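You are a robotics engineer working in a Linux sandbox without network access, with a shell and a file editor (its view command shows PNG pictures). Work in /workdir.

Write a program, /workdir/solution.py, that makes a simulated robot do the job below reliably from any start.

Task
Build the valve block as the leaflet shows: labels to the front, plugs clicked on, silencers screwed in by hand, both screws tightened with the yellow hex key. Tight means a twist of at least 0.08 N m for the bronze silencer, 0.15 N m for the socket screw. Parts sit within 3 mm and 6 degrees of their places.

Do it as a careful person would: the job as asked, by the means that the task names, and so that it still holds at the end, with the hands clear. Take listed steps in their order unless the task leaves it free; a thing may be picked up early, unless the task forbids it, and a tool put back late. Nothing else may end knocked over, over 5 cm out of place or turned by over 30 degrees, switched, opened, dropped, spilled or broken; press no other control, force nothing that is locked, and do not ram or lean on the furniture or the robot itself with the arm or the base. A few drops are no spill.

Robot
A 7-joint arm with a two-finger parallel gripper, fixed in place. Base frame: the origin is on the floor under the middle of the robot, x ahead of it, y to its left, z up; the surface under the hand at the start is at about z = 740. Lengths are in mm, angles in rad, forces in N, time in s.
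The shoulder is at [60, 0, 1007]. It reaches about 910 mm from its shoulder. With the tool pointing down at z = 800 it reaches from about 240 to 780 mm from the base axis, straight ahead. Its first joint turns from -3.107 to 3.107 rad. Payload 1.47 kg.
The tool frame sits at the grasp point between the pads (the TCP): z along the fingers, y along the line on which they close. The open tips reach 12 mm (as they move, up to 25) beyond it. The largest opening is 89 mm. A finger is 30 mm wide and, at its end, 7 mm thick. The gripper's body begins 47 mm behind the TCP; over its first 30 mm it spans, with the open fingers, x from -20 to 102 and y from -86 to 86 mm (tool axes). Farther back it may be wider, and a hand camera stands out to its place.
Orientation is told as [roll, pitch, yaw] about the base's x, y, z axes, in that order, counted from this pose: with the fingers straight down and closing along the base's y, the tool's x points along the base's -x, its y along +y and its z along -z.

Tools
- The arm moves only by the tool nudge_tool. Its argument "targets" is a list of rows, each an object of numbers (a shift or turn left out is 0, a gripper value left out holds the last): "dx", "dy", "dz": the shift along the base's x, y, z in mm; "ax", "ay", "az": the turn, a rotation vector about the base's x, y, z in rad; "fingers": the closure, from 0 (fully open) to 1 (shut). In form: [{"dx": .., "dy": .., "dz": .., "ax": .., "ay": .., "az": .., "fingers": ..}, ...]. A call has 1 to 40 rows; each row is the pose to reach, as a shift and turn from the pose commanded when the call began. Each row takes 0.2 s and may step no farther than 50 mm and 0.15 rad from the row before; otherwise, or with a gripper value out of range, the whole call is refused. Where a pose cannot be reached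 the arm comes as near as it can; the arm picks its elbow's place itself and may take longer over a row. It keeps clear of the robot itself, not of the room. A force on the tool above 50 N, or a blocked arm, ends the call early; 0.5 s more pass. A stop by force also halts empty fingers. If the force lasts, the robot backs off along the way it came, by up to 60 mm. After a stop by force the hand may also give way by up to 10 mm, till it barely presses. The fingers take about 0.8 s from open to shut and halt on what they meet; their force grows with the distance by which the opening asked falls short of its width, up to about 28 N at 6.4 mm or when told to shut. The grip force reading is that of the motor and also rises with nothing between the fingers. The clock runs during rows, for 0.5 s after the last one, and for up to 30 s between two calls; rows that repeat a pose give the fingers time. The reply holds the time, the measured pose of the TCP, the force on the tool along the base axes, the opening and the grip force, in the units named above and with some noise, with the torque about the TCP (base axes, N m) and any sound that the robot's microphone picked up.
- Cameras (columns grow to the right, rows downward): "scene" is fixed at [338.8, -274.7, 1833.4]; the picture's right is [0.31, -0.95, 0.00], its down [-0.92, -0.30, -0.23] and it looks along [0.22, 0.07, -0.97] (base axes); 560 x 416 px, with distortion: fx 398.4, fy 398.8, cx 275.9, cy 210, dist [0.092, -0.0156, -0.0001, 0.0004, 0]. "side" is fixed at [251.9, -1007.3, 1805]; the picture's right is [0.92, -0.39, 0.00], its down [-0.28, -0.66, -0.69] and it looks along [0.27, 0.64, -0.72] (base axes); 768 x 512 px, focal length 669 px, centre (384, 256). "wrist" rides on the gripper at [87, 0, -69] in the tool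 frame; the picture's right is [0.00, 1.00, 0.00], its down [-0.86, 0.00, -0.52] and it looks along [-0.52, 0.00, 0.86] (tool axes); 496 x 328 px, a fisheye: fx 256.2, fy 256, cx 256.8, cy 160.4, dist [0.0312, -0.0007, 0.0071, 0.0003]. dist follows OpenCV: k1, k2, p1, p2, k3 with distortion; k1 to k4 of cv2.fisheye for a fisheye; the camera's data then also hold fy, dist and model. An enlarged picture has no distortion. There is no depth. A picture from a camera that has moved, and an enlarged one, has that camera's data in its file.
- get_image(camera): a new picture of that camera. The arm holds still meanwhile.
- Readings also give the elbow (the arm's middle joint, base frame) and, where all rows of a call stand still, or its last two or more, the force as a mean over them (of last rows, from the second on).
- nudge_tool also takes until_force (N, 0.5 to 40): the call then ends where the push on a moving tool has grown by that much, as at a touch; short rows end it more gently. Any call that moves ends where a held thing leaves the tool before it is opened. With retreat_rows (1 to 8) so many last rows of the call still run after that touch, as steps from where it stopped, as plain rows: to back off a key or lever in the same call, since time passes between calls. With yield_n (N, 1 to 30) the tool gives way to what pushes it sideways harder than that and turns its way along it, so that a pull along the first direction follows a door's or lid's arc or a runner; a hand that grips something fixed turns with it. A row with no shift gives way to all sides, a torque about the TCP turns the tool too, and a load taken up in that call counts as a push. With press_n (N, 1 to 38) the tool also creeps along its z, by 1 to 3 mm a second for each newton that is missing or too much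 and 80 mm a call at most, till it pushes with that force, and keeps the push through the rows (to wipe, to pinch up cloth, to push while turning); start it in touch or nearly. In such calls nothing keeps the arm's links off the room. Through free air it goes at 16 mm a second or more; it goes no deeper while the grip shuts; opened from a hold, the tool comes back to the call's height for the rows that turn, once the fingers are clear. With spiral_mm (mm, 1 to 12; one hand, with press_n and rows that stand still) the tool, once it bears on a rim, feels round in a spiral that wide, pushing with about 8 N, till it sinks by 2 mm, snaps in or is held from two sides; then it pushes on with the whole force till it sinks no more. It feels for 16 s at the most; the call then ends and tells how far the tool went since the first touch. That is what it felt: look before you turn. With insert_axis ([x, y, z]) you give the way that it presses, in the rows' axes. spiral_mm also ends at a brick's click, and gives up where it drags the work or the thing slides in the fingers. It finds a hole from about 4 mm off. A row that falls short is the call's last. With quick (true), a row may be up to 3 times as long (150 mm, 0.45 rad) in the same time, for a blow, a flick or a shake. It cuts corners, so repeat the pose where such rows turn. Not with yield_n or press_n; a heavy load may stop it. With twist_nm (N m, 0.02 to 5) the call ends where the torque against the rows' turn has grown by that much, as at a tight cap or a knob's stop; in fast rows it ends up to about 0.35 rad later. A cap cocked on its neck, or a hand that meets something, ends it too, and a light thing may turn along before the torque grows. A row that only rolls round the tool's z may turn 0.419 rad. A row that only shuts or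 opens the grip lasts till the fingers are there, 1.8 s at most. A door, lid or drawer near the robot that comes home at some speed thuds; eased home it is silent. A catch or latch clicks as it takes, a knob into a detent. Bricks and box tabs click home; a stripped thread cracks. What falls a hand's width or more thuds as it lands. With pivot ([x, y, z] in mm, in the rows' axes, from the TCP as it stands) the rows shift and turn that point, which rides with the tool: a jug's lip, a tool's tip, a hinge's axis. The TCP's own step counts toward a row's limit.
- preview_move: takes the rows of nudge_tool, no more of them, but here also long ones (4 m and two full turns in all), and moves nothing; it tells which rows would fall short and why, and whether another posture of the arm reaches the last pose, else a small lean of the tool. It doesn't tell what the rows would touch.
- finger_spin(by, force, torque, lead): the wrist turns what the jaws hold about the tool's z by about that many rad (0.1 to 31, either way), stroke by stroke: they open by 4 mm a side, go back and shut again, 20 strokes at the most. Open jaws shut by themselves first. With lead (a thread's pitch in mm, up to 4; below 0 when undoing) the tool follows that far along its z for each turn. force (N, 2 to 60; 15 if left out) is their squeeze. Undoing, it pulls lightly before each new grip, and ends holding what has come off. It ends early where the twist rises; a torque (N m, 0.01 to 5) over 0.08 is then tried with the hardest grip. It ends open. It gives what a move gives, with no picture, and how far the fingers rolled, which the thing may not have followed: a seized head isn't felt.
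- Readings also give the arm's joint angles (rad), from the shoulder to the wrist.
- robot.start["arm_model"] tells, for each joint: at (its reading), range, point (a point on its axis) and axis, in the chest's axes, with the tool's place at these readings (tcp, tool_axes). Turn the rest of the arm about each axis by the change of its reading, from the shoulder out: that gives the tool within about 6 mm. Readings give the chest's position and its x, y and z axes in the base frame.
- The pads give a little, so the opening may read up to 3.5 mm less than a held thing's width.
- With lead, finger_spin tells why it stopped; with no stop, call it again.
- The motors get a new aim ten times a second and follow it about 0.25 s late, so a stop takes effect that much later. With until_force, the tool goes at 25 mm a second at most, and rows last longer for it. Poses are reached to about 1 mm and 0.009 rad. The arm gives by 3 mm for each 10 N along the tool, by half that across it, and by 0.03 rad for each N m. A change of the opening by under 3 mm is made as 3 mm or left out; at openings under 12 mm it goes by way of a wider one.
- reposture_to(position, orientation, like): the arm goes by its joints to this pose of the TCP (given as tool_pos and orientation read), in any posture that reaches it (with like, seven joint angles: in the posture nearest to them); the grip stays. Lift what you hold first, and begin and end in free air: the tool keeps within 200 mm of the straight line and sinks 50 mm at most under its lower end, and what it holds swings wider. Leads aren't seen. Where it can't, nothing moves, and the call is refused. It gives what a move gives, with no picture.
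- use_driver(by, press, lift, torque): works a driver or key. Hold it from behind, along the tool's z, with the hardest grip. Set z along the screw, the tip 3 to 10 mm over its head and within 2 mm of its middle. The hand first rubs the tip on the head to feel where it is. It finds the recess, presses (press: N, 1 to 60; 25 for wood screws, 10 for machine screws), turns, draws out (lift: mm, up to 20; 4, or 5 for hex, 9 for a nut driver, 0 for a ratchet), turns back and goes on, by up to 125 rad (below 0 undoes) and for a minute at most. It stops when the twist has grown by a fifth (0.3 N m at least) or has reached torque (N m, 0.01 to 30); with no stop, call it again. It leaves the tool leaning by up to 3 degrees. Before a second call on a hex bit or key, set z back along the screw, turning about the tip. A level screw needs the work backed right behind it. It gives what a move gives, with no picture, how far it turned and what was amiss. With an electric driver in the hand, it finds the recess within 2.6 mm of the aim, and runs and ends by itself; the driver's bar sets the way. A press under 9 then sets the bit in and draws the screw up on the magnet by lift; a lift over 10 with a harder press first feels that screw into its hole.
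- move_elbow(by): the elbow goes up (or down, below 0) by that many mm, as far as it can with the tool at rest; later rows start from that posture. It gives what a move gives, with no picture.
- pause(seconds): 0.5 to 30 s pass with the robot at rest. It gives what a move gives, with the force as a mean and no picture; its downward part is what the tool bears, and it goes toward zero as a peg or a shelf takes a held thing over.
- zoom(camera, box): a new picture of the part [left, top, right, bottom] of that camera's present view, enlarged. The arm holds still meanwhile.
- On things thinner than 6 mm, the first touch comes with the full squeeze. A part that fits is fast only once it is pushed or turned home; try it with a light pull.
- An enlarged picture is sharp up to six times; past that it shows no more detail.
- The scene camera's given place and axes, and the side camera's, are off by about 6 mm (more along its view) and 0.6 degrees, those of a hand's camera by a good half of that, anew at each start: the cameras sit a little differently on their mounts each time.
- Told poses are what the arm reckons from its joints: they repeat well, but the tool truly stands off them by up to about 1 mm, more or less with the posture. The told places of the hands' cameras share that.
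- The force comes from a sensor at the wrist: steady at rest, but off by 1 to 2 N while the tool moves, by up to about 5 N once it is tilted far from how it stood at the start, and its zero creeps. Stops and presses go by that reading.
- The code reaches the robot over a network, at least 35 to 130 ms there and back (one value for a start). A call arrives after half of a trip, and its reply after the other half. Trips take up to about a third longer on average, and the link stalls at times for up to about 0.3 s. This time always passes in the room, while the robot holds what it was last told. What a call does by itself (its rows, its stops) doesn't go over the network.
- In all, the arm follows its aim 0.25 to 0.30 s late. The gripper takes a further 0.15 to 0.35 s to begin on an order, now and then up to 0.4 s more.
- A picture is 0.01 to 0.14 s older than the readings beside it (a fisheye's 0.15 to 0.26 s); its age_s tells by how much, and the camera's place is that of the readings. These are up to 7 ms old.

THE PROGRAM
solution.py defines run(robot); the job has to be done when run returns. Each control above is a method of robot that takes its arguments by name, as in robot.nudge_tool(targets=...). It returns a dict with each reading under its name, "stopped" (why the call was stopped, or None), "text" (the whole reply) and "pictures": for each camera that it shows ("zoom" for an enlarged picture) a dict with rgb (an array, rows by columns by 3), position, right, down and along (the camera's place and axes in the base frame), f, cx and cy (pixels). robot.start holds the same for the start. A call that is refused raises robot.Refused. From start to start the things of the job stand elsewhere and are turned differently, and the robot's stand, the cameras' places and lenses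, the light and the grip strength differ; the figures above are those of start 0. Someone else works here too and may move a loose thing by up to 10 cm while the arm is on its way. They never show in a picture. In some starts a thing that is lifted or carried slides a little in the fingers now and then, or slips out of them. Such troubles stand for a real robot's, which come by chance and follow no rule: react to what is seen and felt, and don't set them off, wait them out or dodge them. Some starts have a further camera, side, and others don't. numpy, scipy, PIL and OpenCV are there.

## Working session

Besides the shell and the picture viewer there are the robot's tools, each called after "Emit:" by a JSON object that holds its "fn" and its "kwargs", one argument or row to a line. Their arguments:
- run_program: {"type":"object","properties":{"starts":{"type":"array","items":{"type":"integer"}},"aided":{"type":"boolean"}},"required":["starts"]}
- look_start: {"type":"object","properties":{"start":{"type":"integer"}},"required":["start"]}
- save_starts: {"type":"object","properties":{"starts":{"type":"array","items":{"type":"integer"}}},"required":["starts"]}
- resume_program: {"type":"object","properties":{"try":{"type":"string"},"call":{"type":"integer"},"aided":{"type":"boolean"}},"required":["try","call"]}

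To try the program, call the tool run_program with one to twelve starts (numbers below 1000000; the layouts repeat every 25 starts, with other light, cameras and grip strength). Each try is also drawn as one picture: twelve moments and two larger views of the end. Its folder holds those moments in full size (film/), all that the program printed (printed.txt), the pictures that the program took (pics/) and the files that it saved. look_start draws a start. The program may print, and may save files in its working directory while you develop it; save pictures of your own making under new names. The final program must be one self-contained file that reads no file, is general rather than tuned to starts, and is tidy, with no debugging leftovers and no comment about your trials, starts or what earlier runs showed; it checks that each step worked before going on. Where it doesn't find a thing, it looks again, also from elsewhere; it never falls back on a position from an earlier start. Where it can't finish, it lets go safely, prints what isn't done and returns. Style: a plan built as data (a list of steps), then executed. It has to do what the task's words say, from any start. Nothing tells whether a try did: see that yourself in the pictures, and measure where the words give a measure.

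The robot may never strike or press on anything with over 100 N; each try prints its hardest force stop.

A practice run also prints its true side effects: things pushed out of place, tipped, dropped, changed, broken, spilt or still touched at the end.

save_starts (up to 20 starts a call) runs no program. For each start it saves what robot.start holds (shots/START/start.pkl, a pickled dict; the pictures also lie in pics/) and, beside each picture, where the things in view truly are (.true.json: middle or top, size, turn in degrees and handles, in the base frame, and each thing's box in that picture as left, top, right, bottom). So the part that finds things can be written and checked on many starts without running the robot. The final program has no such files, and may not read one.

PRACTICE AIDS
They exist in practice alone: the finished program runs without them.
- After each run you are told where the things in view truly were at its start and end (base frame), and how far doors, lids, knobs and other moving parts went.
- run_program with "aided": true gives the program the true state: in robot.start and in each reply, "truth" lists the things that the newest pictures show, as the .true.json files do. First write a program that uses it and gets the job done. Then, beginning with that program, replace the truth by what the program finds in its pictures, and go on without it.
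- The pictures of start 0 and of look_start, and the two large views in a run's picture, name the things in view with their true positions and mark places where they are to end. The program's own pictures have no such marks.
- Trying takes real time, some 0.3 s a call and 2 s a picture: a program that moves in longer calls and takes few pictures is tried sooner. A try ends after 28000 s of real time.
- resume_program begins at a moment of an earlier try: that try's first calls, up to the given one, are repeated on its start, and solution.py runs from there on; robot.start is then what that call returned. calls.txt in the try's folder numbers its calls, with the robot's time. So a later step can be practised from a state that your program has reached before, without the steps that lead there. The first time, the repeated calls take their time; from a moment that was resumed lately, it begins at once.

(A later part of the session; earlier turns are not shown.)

View /workdir/runs/045_start507/film.png

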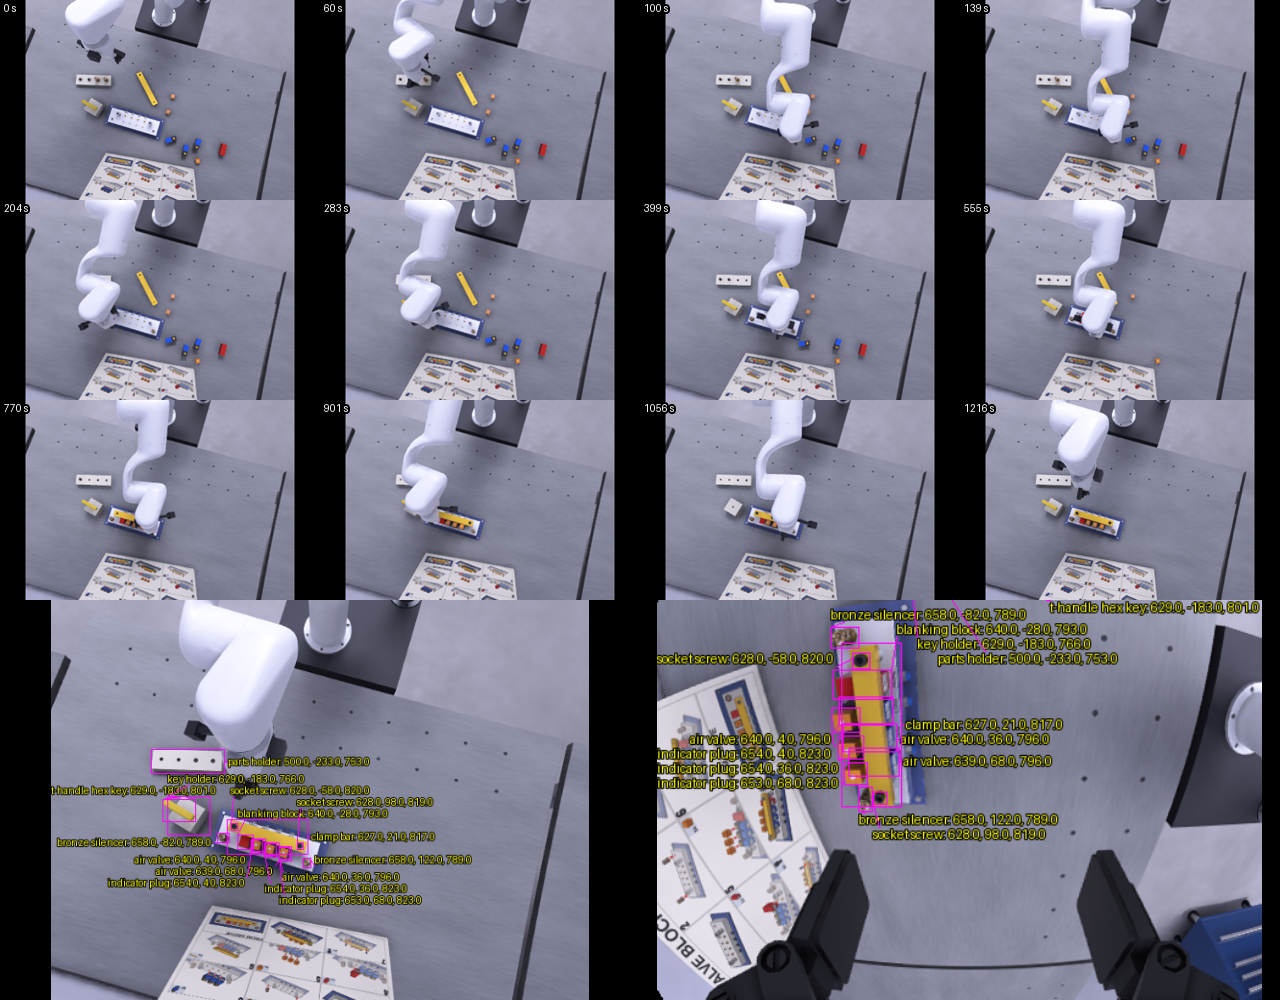

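View /workdir/runs/045_start603/film.png

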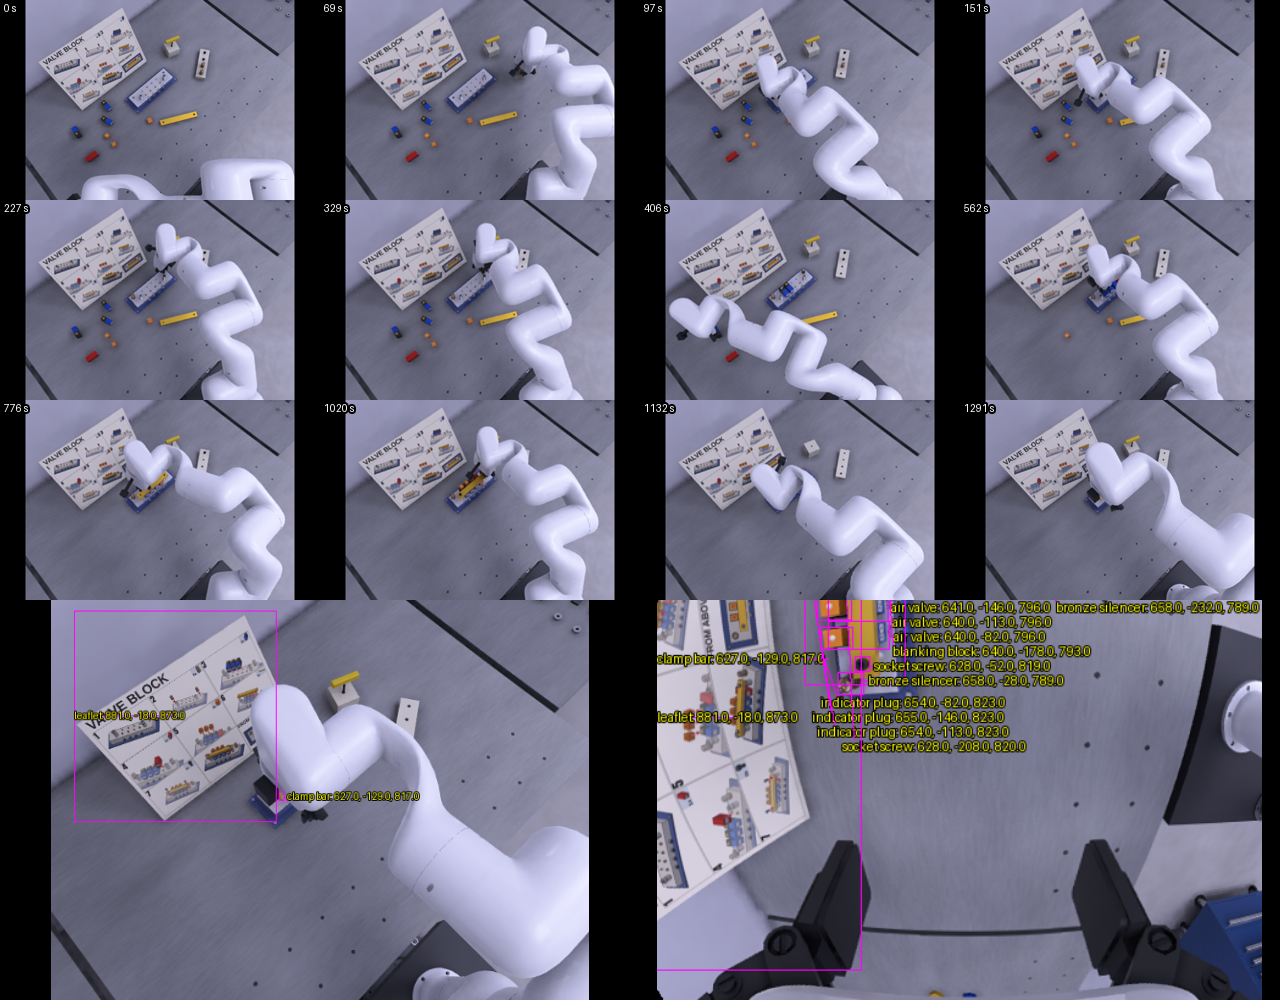

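Emit:
{"fn": "run_program", "kwargs": {
  "starts": [605,609,611,613,614,615,616,618,620,622]
}}

```text
start 605: the program ran to its end; ended at 2596 s after 1716 calls; force stops 1, the hardest at 52 N; side effects: none; picture: runs/046_start605/film.png
truly, at the start (base frame, mm): air valve middle [750.0, 154.0, 760.0], turned -98.0 degrees; air valve middle [689.0, 100.0, 760.0], turned -96.0 degrees; air valve middle [756.0, -14.0, 760.0], turned -145.0 degrees; blanking block middle [757.0, 214.0, 757.0], turned -57.0 degrees; clamp bar middle [440.0, -177.0, 747.0], turned -98.0 degrees; indicator plug middle [586.0, 155.0, 753.0], turned -41.0 degrees; indicator plug middle [520.0, 53.0, 753.0], turned -64.0 degrees; indicator plug middle [730.0, -95.0, 753.0], turned -130.0 degrees; bronze silencer middle [569.0, -376.0, 778.0], turned -114.0 degrees; socket screw middle [535.0, -452.0, 761.0], turned -114.0 degrees; bronze silencer middle [552.0, -414.0, 778.0], turned -114.0 degrees; socket screw middle [518.0, -491.0, 761.0], turned -114.0 degrees
truly, at the end (base frame, mm): air valve middle [641.0, -196.0, 796.0], turned -91.0 degrees; air valve middle [641.0, -164.0, 796.0], turned -90.0 degrees; air valve middle [641.0, -132.0, 796.0], turned -91.0 degrees; blanking block middle [640.0, -228.0, 793.0], turned -90.0 degrees; clamp bar middle [629.0, -180.0, 817.0], turned -90.0 degrees; indicator plug middle [655.0, -196.0, 823.0], turned 89.0 degrees; indicator plug middle [655.0, -164.0, 823.0], turned -90.0 degrees; indicator plug middle [654.0, -132.0, 823.0], turned 89.0 degrees; bronze silencer middle [658.0, -78.0, 789.0], turned -109.0 degrees; socket screw middle [628.0, -102.0, 819.0], turned 30.0 degrees; bronze silencer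 middle [658.0, -282.0, 789.0], turned -34.0 degrees; socket screw middle [628.0, -258.0, 819.0], turned 97.0 degrees
tighten the right screw with the key: the hex key slipped out of the fingers
tighten the right screw with the key: the hex key slipped out of the fingers
tighten the right screw with the key: the hex key slipped out of the fingers
tighten the right screw with the key: the hand did not get there: the force on the tool passed its limit at 52 N (the readings are from after the stop); the commanded pose is now the measured one
tighten the right screw with the key: the hex key slipped out of the fingers
tighten the right screw with the key: the fingers did not find the hex key as it was seen
tighten the right screw with the key: the fingers did not find the hex key as it was seen
tighten the right screw with the key: the fingers did not find the hex key as it was seen
tighten the right screw with the key: no hex key is to be seen
tighten the right screw with the key: no hex key is to be seen
tighten the right screw with the key: no hex key is to be seen
tighten the right screw with the key: no hex key is to be seen
tighten the right screw with the key: no hex key is to be seen
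tighten the right screw with the key: no hex key is to be seen
tighten the right screw with the key: no hex key is to be seen
tighten the right screw with the key: no hex key is to be seen
Not done: tighten the right screw with the key; put the key back; check the finished block

start 609: the program ran to its end; ended at 1355 s after 762 calls; force stops 0; side effects: none; picture: runs/046_start609/film.png
truly, at the start (base frame, mm): air valve middle [757.0, 340.0, 760.0], turned -74.0 degrees; air valve middle [695.0, 270.0, 760.0], turned -113.0 degrees; air valve middle [723.0, 169.0, 760.0], turned -91.0 degrees; blanking block middle [670.0, 368.0, 757.0], turned -9.0 degrees; clamp bar middle [482.0, 246.0, 747.0], turned -139.0 degrees; indicator plug middle [592.0, 292.0, 753.0], turned -93.0 degrees; indicator plug middle [634.0, 228.0, 753.0], turned -58.0 degrees; indicator plug middle [501.0, 81.0, 753.0], turned -115.0 degrees; bronze silencer middle [537.0, -258.0, 778.0], turned -55.0 degrees; socket screw middle [585.0, -326.0, 761.0], turned -55.0 degrees; bronze silencer middle [561.0, -292.0, 778.0], turned -55.0 degrees; socket screw middle [609.0, -361.0, 761.0], turned -55.0 degrees
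truly, at the end (base frame, mm): air valve middle [641.0, -46.0, 796.0], turned -89.0 degrees; air valve middle [640.0, -14.0, 796.0], turned -90.0 degrees; air valve middle [640.0, 18.0, 796.0], turned -90.0 degrees; blanking block middle [640.0, -78.0, 793.0], turned -90.0 degrees; clamp bar middle [482.0, 246.0, 747.0], turned -139.0 degrees; indicator plug middle [810.0, 399.0, 750.0], turned -162.0 degrees; indicator plug middle [654.0, -14.0, 823.0], turned -90.0 degrees; indicator plug middle [654.0, 18.0, 823.0], turned -90.0 degrees; bronze silencer middle [658.0, 72.0, 789.0], turned -57.0 degrees; socket screw middle [585.0, -326.0, 761.0], turned -55.0 degrees; bronze silencer middle [658.0, -132.0, 789.0], turned 14.0 degrees; socket screw middle [609.0, -361.0, 761.0], turned -55.0 degrees; t-handle hex key middle [725.0, -220.0, 801.0], turned -106.0 degrees; key holder middle [725.0, -220.0, 766.0], turned -106.0 degrees; parts holder middle [573.0, -309.0, 753.0], turned -55.0 degrees; leaflet middle [900.0, 58.0, 873.0], turned -97.0 degrees
put a plug on valve 3: the plug slipped out of the fingers
put a plug on valve 3: no sure way to pick the plug was found
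put a plug on valve 3: no sure way to pick the plug was found
put a plug on valve 3: the plug is not where it was
put a plug on valve 3: no sure way to pick the plug was found
put a plug on valve 3: there is no way to get at the plug
put a plug on valve 3: there is no way to get at the plug
put a plug on valve 3: no plug is to be seen
put a plug on valve 3: there is no way to get at the plug
put a plug on valve 3: there is no way to get at the plug
put a plug on valve 3: there is no way to get at the plug
put a plug on valve 3: no plug is to be seen
put a plug on valve 3: there is no way to get at the plug
put a plug on valve 3: there is no way to get at the plug
put a plug on valve 3: there is no way to get at the plug
put a plug on valve 3: no plug is to be seen
Not done: put a plug on valve 3; see that plug 3 has clicked on; lay the clamp bar on its posts; start the left screw in its post; run the left screw down; start the right screw in its post; run the right screw down; tighten the left screw with the key; tighten the right screw with the key; put the key back; check the finished block

start 611: the program ran to its end; ended at 1308 s after 773 calls; force stops 0; side effects: none; picture: runs/046_start611/film.png
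truly, at the start (base frame, mm): air valve middle [800.0, 235.0, 760.0], turned -104.0 degrees; air valve middle [666.0, 238.0, 760.0], turned -94.0 degrees; air valve middle [695.0, 161.0, 760.0], turned -57.0 degrees; blanking block middle [538.0, 389.0, 757.0], turned 62.0 degrees; clamp bar middle [415.0, -46.0, 747.0], turned 122.0 degrees; indicator plug middle [503.0, 135.0, 749.0], turned 144.0 degrees; indicator plug middle [504.0, 196.0, 753.0], turned -74.0 degrees; indicator plug middle [560.0, 111.0, 753.0], turned -66.0 degrees; bronze silencer middle [528.0, -201.0, 778.0], turned -56.0 degrees; socket screw middle [576.0, -270.0, 761.0], turned -56.0 degrees; bronze silencer middle [552.0, -235.0, 778.0], turned -56.0 degrees; socket screw middle [599.0, -305.0, 761.0], turned -56.0 degrees
truly, at the end (base frame, mm): air valve middle [641.0, -95.0, 796.0], turned -90.0 degrees; air valve middle [640.0, -64.0, 796.0], turned -90.0 degrees; air valve middle [640.0, -32.0, 796.0], turned -90.0 degrees; blanking block middle [640.0, -128.0, 793.0], turned -90.0 degrees; clamp bar middle [627.0, -80.0, 817.0], turned 90.0 degrees; indicator plug middle [654.0, -64.0, 823.0], turned 90.0 degrees; indicator plug middle [655.0, -95.0, 823.0], turned -90.0 degrees; indicator plug middle [654.0, -32.0, 823.0], turned -90.0 degrees; bronze silencer middle [658.0, 22.0, 789.0], turned -54.0 degrees; socket screw middle [628.0, -2.0, 819.0], turned -11.0 degrees; bronze silencer middle [658.0, -182.0, 789.0], turned -32.0 degrees; socket screw middle [628.0, -158.0, 820.0], turned -61.0 degrees; parts holder middle [564.0, -253.0, 753.0], turned -56.0 degrees; leaflet middle [896.0, -40.0, 873.0], turned -85.0 degrees
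lay the clamp bar on its posts: the clamp bar is not on its seat
tighten the right screw with the key: the hex key has slid in the fingers
The valve block is built.

start 613: the program ran to its end; ended at 1462 s after 774 calls; force stops 0; side effects: none; picture: runs/046_start613/film.png
truly, at the start (base frame, mm): air valve middle [775.0, 363.0, 760.0], turned -78.0 degrees; air valve middle [792.0, 254.0, 760.0], turned -74.0 degrees; air valve middle [676.0, 204.0, 760.0], turned -103.0 degrees; blanking block middle [542.0, 445.0, 757.0], turned -39.0 degrees; clamp bar middle [412.0, 195.0, 747.0], turned 93.0 degrees; indicator plug middle [671.0, 345.0, 753.0], turned -53.0 degrees; indicator plug middle [639.0, 277.0, 749.0], turned 48.0 degrees; indicator plug middle [539.0, 117.0, 753.0], turned -90.0 degrees; bronze silencer middle [472.0, -114.0, 778.0], turned -68.0 degrees; socket screw middle [503.0, -192.0, 761.0], turned -68.0 degrees; bronze silencer middle [488.0, -153.0, 778.0], turned -68.0 degrees; socket screw middle [519.0, -231.0, 761.0], turned -68.0 degrees; parts holder middle [496.0, -172.0, 753.0], turned -68.0 degrees; t-handle hex key middle [696.0, -199.0, 801.0], turned -128.0 degrees
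truly, at the end (base frame, mm): air valve middle [640.0, 4.0, 796.0], turned -89.0 degrees; air valve middle [640.0, 36.0, 796.0], turned -89.0 degrees; air valve middle [640.0, 68.0, 796.0], turned -90.0 degrees; blanking block middle [640.0, -28.0, 793.0], turned -90.0 degrees; clamp bar middle [627.0, 19.0, 817.0], turned 90.0 degrees; indicator plug middle [654.0, 4.0, 823.0], turned -89.0 degrees; indicator plug middle [654.0, 36.0, 823.0], turned 91.0 degrees; indicator plug middle [654.0, 68.0, 823.0], turned -90.0 degrees; bronze silencer middle [658.0, 122.0, 789.0], turned -44.0 degrees; socket screw middle [628.0, 98.0, 819.0], turned -15.0 degrees; bronze silencer middle [658.0, -82.0, 789.0], turned -92.0 degrees; socket screw middle [628.0, -58.0, 820.0], turned -61.0 degrees; t-handle hex key middle [696.0, -200.0, 801.0], turned -129.0 degrees; parts holder middle [495.0, -172.0, 753.0], turned -68.0 degrees; key holder middle [696.0, -199.0, 766.0], turned -128.0 degrees; leaflet middle [903.0, -6.0, 873.0], turned -90.0 degrees
lay the clamp bar on its posts: the clamp bar is not on its seat
The valve block is built.

start 614: the program ran to its end; ended at 1211 s after 685 calls; force stops 0; side effects: none; picture: runs/046_start614/film.png
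truly, at the start (base frame, mm): air valve middle [673.0, 271.0, 760.0], turned -108.0 degrees; air valve middle [787.0, 131.0, 760.0], turned 144.0 degrees; air valve middle [658.0, 126.0, 760.0], turned -73.0 degrees; blanking block middle [749.0, 380.0, 757.0], turned -122.0 degrees; clamp bar middle [451.0, 64.0, 747.0], turned -177.0 degrees; indicator plug middle [481.0, 264.0, 749.0], turned 4.0 degrees; indicator plug middle [530.0, 178.0, 753.0], turned -110.0 degrees; indicator plug middle [577.0, 145.0, 753.0], turned -81.0 degrees; bronze silencer middle [517.0, -331.0, 778.0], turned -50.0 degrees; socket screw middle [571.0, -396.0, 761.0], turned -50.0 degrees; bronze silencer middle [544.0, -364.0, 778.0], turned -50.0 degrees; socket screw middle [597.0, -428.0, 761.0], turned -50.0 degrees
truly, at the end (base frame, mm): air valve middle [640.0, -96.0, 796.0], turned -90.0 degrees; air valve middle [640.0, -64.0, 796.0], turned -90.0 degrees; air valve middle [640.0, -31.0, 796.0], turned -90.0 degrees; blanking block middle [640.0, -128.0, 793.0], turned -90.0 degrees; clamp bar middle [627.0, -80.0, 817.0], turned 90.0 degrees; indicator plug middle [654.0, -96.0, 823.0], turned 90.0 degrees; indicator plug middle [654.0, -31.0, 823.0], turned -90.0 degrees; indicator plug middle [654.0, -64.0, 823.0], turned -90.0 degrees; bronze silencer middle [658.0, 22.0, 789.0], turned -41.0 degrees; socket screw middle [628.0, -2.0, 819.0], turned 6.0 degrees; bronze silencer middle [658.0, -182.0, 789.0], turned -8.0 degrees; socket screw middle [628.0, -158.0, 820.0], turned -54.0 degrees; t-handle hex key middle [724.0, -285.0, 801.0], turned -81.0 degrees
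The valve block is built.

start 615: the program ran to its end; ended at 1348 s after 744 calls; force stops 0; side effects: none; picture: runs/046_start615/film.png
truly, at the start (base frame, mm): air valve middle [669.0, 177.0, 760.0], turned -93.0 degrees; air valve middle [758.0, 95.0, 760.0], turned -100.0 degrees; air valve middle [682.0, 25.0, 760.0], turned 12.0 degrees; blanking block middle [680.0, 297.0, 757.0], turned 123.0 degrees; clamp bar middle [456.0, -55.0, 747.0], turned 156.0 degrees; indicator plug middle [596.0, 144.0, 753.0], turned -106.0 degrees; indicator plug middle [547.0, 126.0, 753.0], turned -112.0 degrees; indicator plug middle [733.0, 23.0, 753.0], turned -79.0 degrees; bronze silencer middle [522.0, -313.0, 778.0], turned -64.0 degrees; socket screw middle [559.0, -389.0, 761.0], turned -64.0 degrees; bronze silencer middle [540.0, -351.0, 778.0], turned -64.0 degrees; socket screw middle [577.0, -427.0, 761.0], turned -64.0 degrees; parts holder middle [550.0, -370.0, 753.0], turned -64.0 degrees
truly, at the end (base frame, mm): air valve middle [641.0, -196.0, 796.0], turned -90.0 degrees; air valve middle [640.0, -164.0, 796.0], turned -90.0 degrees; air valve middle [640.0, -132.0, 796.0], turned -90.0 degrees; blanking block middle [640.0, -228.0, 793.0], turned -90.0 degrees; clamp bar middle [627.0, -180.0, 817.0], turned 90.0 degrees; indicator plug middle [655.0, -196.0, 823.0], turned 90.0 degrees; indicator plug middle [654.0, -164.0, 823.0], turned 90.0 degrees; indicator plug middle [654.0, -132.0, 823.0], turned -90.0 degrees; bronze silencer middle [658.0, -78.0, 789.0], turned -64.0 degrees; socket screw middle [628.0, -102.0, 819.0], turned 10.0 degrees; bronze silencer middle [658.0, -282.0, 789.0], turned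 -27.0 degrees; socket screw middle [628.0, -258.0, 819.0], turned -128.0 degrees
The valve block is built.

start 616: the program ran to its end; ended at 1280 s after 675 calls; force stops 0; side effects: none; picture: runs/046_start616/film.png
truly, at the start (base frame, mm): air valve middle [687.0, 197.0, 760.0], turned -125.0 degrees; air valve middle [711.0, 133.0, 760.0], turned -73.0 degrees; air valve middle [687.0, 23.0, 760.0], turned 169.0 degrees; blanking block middle [593.0, 237.0, 757.0], turned -21.0 degrees; clamp bar middle [430.0, -191.0, 747.0], turned -30.0 degrees; indicator plug middle [531.0, 137.0, 749.0], turned -53.0 degrees; indicator plug middle [473.0, -15.0, 753.0], turned -125.0 degrees; indicator plug middle [582.0, 21.0, 753.0], turned -127.0 degrees; bronze silencer middle [485.0, -338.0, 778.0], turned -97.0 degrees; socket screw middle [475.0, -421.0, 761.0], turned -97.0 degrees; bronze silencer middle [480.0, -380.0, 778.0], turned -97.0 degrees; socket screw middle [470.0, -463.0, 761.0], turned -97.0 degrees; parts holder middle [478.0, -400.0, 753.0], turned -97.0 degrees; t-handle hex key middle [647.0, -392.0, 801.0], turned -97.0 degrees; key holder middle [647.0, -392.0, 766.0], turned -97.0 degrees
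truly, at the end (base frame, mm): air valve middle [641.0, -196.0, 796.0], turned -90.0 degrees; air valve middle [641.0, -163.0, 796.0], turned -90.0 degrees; air valve middle [640.0, -132.0, 796.0], turned -90.0 degrees; blanking block middle [640.0, -228.0, 793.0], turned -90.0 degrees; clamp bar middle [627.0, -180.0, 817.0], turned -90.0 degrees; indicator plug middle [655.0, -195.0, 823.0], turned 90.0 degrees; indicator plug middle [655.0, -163.0, 823.0], turned 89.0 degrees; indicator plug middle [654.0, -132.0, 823.0], turned 90.0 degrees; bronze silencer middle [658.0, -78.0, 789.0], turned -68.0 degrees; socket screw middle [628.0, -102.0, 819.0], turned -12.0 degrees; bronze silencer middle [658.0, -282.0, 789.0], turned -6.0 degrees; socket screw middle [628.0, -258.0, 820.0], turned -89.0 degrees
The valve block is built.

start 618: the program ran to its end; ended at 1240 s after 690 calls; force stops 0; side effects: none; picture: runs/046_start618/film.png
truly, at the start (base frame, mm): air valve middle [753.0, 155.0, 760.0], turned -107.0 degrees; air valve middle [740.0, 99.0, 760.0], turned -71.0 degrees; air valve middle [664.0, 69.0, 760.0], turned -85.0 degrees; blanking block middle [602.0, 308.0, 757.0], turned -95.0 degrees; clamp bar middle [463.0, -148.0, 747.0], turned 105.0 degrees; indicator plug middle [672.0, 184.0, 753.0], turned -114.0 degrees; indicator plug middle [687.0, 14.0, 749.0], turned 102.0 degrees; indicator plug middle [484.0, 30.0, 749.0], turned 101.0 degrees; bronze silencer middle [504.0, -340.0, 778.0], turned -124.0 degrees; socket screw middle [457.0, -410.0, 761.0], turned -124.0 degrees; bronze silencer middle [481.0, -375.0, 778.0], turned -124.0 degrees; socket screw middle [433.0, -444.0, 761.0], turned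 -124.0 degrees
truly, at the end (base frame, mm): air valve middle [641.0, -196.0, 796.0], turned -91.0 degrees; air valve middle [640.0, -163.0, 796.0], turned -91.0 degrees; air valve middle [640.0, -132.0, 796.0], turned -90.0 degrees; blanking block middle [640.0, -228.0, 793.0], turned -90.0 degrees; clamp bar middle [627.0, -180.0, 817.0], turned 90.0 degrees; indicator plug middle [655.0, -196.0, 823.0], turned 89.0 degrees; indicator plug middle [654.0, -132.0, 823.0], turned -91.0 degrees; indicator plug middle [654.0, -164.0, 823.0], turned -91.0 degrees; bronze silencer middle [658.0, -78.0, 789.0], turned -93.0 degrees; socket screw middle [628.0, -102.0, 819.0], turned -8.0 degrees; bronze silencer middle [658.0, -282.0, 789.0], turned -44.0 degrees; socket screw middle [628.0, -258.0, 820.0], turned -118.0 degrees
The valve block is built.

start 620: the program ran to its end; ended at 1196 s after 665 calls; force stops 0; side effects: none; picture: runs/046_start620/film.png
truly, at the start (base frame, mm): air valve middle [653.0, 244.0, 760.0], turned -84.0 degrees; air valve middle [799.0, 152.0, 760.0], turned -63.0 degrees; air valve middle [659.0, 107.0, 760.0], turned -76.0 degrees; blanking block middle [638.0, 378.0, 757.0], turned 149.0 degrees; clamp bar middle [756.0, -15.0, 747.0], turned 103.0 degrees; indicator plug middle [545.0, 165.0, 749.0], turned -115.0 degrees; indicator plug middle [467.0, 81.0, 753.0], turned -85.0 degrees; indicator plug middle [544.0, 20.0, 753.0], turned -117.0 degrees; bronze silencer middle [488.0, -277.0, 778.0], turned -88.0 degrees; socket screw middle [490.0, -361.0, 761.0], turned -88.0 degrees; bronze silencer middle [489.0, -319.0, 778.0], turned -88.0 degrees; socket screw middle [492.0, -403.0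, 761.0], turned -88.0 degrees; parts holder middle [490.0, -340.0, 753.0], turned -88.0 degrees; t-handle hex key middle [669.0, -358.0, 801.0], turned -81.0 degrees; key holder middle [669.0, -358.0, 766.0], turned -81.0 degrees
truly, at the end (base frame, mm): air valve middle [640.0, -64.0, 796.0], turned -90.0 degrees; air valve middle [640.0, -96.0, 796.0], turned -90.0 degrees; air valve middle [640.0, -31.0, 796.0], turned -90.0 degrees; blanking block middle [640.0, -128.0, 793.0], turned -90.0 degrees; clamp bar middle [627.0, -80.0, 817.0], turned -90.0 degrees; indicator plug middle [654.0, -96.0, 823.0], turned 90.0 degrees; indicator plug middle [654.0, -31.0, 823.0], turned -90.0 degrees; indicator plug middle [654.0, -64.0, 823.0], turned 90.0 degrees; bronze silencer middle [658.0, 22.0, 789.0], turned -62.0 degrees; socket screw middle [628.0, -2.0, 819.0], turned -16.0 degrees; bronze silencer middle [658.0, -182.0, 789.0], turned -31.0 degrees; socket screw middle [628.0, -158.0, 820.0], turned -73.0 degrees; t-handle hex key middle [667.0, -359.0, 801.0], turned -81.0 degrees
The valve block is built.

start 622: the program ran to its end; ended at 1666 s after 981 calls; force stops 1, the hardest at 50 N; side effects: none; picture: runs/046_start622/film.png
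truly, at the start (base frame, mm): air valve middle [866.0, 255.0, 760.0], turned -111.0 degrees; air valve middle [784.0, 213.0, 760.0], turned -88.0 degrees; air valve middle [770.0, 104.0, 760.0], turned -47.0 degrees; blanking block middle [623.0, 355.0, 757.0], turned 36.0 degrees; clamp bar middle [563.0, -153.0, 747.0], turned -70.0 degrees; indicator plug middle [603.0, 273.0, 753.0], turned -116.0 degrees; indicator plug middle [572.0, 215.0, 753.0], turned -123.0 degrees; indicator plug middle [546.0, 43.0, 753.0], turned -128.0 degrees; bronze silencer middle [645.0, -338.0, 778.0], turned -117.0 degrees; socket screw middle [606.0, -413.0, 761.0], turned -117.0 degrees; bronze silencer middle [625.0, -375.0, 778.0], turned -117.0 degrees; socket screw middle [587.0, -450.0, 761.0], turned -117.0 degrees
truly, at the end (base frame, mm): air valve middle [691.0, -96.0, 796.0], turned -90.0 degrees; air valve middle [690.0, -63.0, 796.0], turned -90.0 degrees; air valve middle [690.0, -32.0, 796.0], turned -90.0 degrees; blanking block middle [690.0, -128.0, 793.0], turned -90.0 degrees; clamp bar middle [677.0, -80.0, 817.0], turned -90.0 degrees; indicator plug middle [705.0, -96.0, 823.0], turned 90.0 degrees; indicator plug middle [704.0, -32.0, 823.0], turned -90.0 degrees; indicator plug middle [704.0, -63.0, 823.0], turned 90.0 degrees; bronze silencer middle [708.0, 22.0, 789.0], turned -85.0 degrees; socket screw middle [678.0, -2.0, 819.0], turned -12.0 degrees; bronze silencer middle [708.0, -182.0, 789.0], turned -76.0 degrees; socket screw middle [678.0, -158.0, 820.0], turned -99.0 degrees
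put a valve on station 1: the valve slipped out of the fingers
put the blanking block on station 4: the blanking block slipped out of the fingers
tighten the left screw with the key: the hex key has slid in the fingers
tighten the left screw with the key: the hand did not get there: stopped in row 2: the force on the tool passed its limit at 50 N (the readings are from after the stop); the commanded pose is now the measured one
tighten the left screw with the key: the hex key has slid in the fingers
The valve block is built.
```

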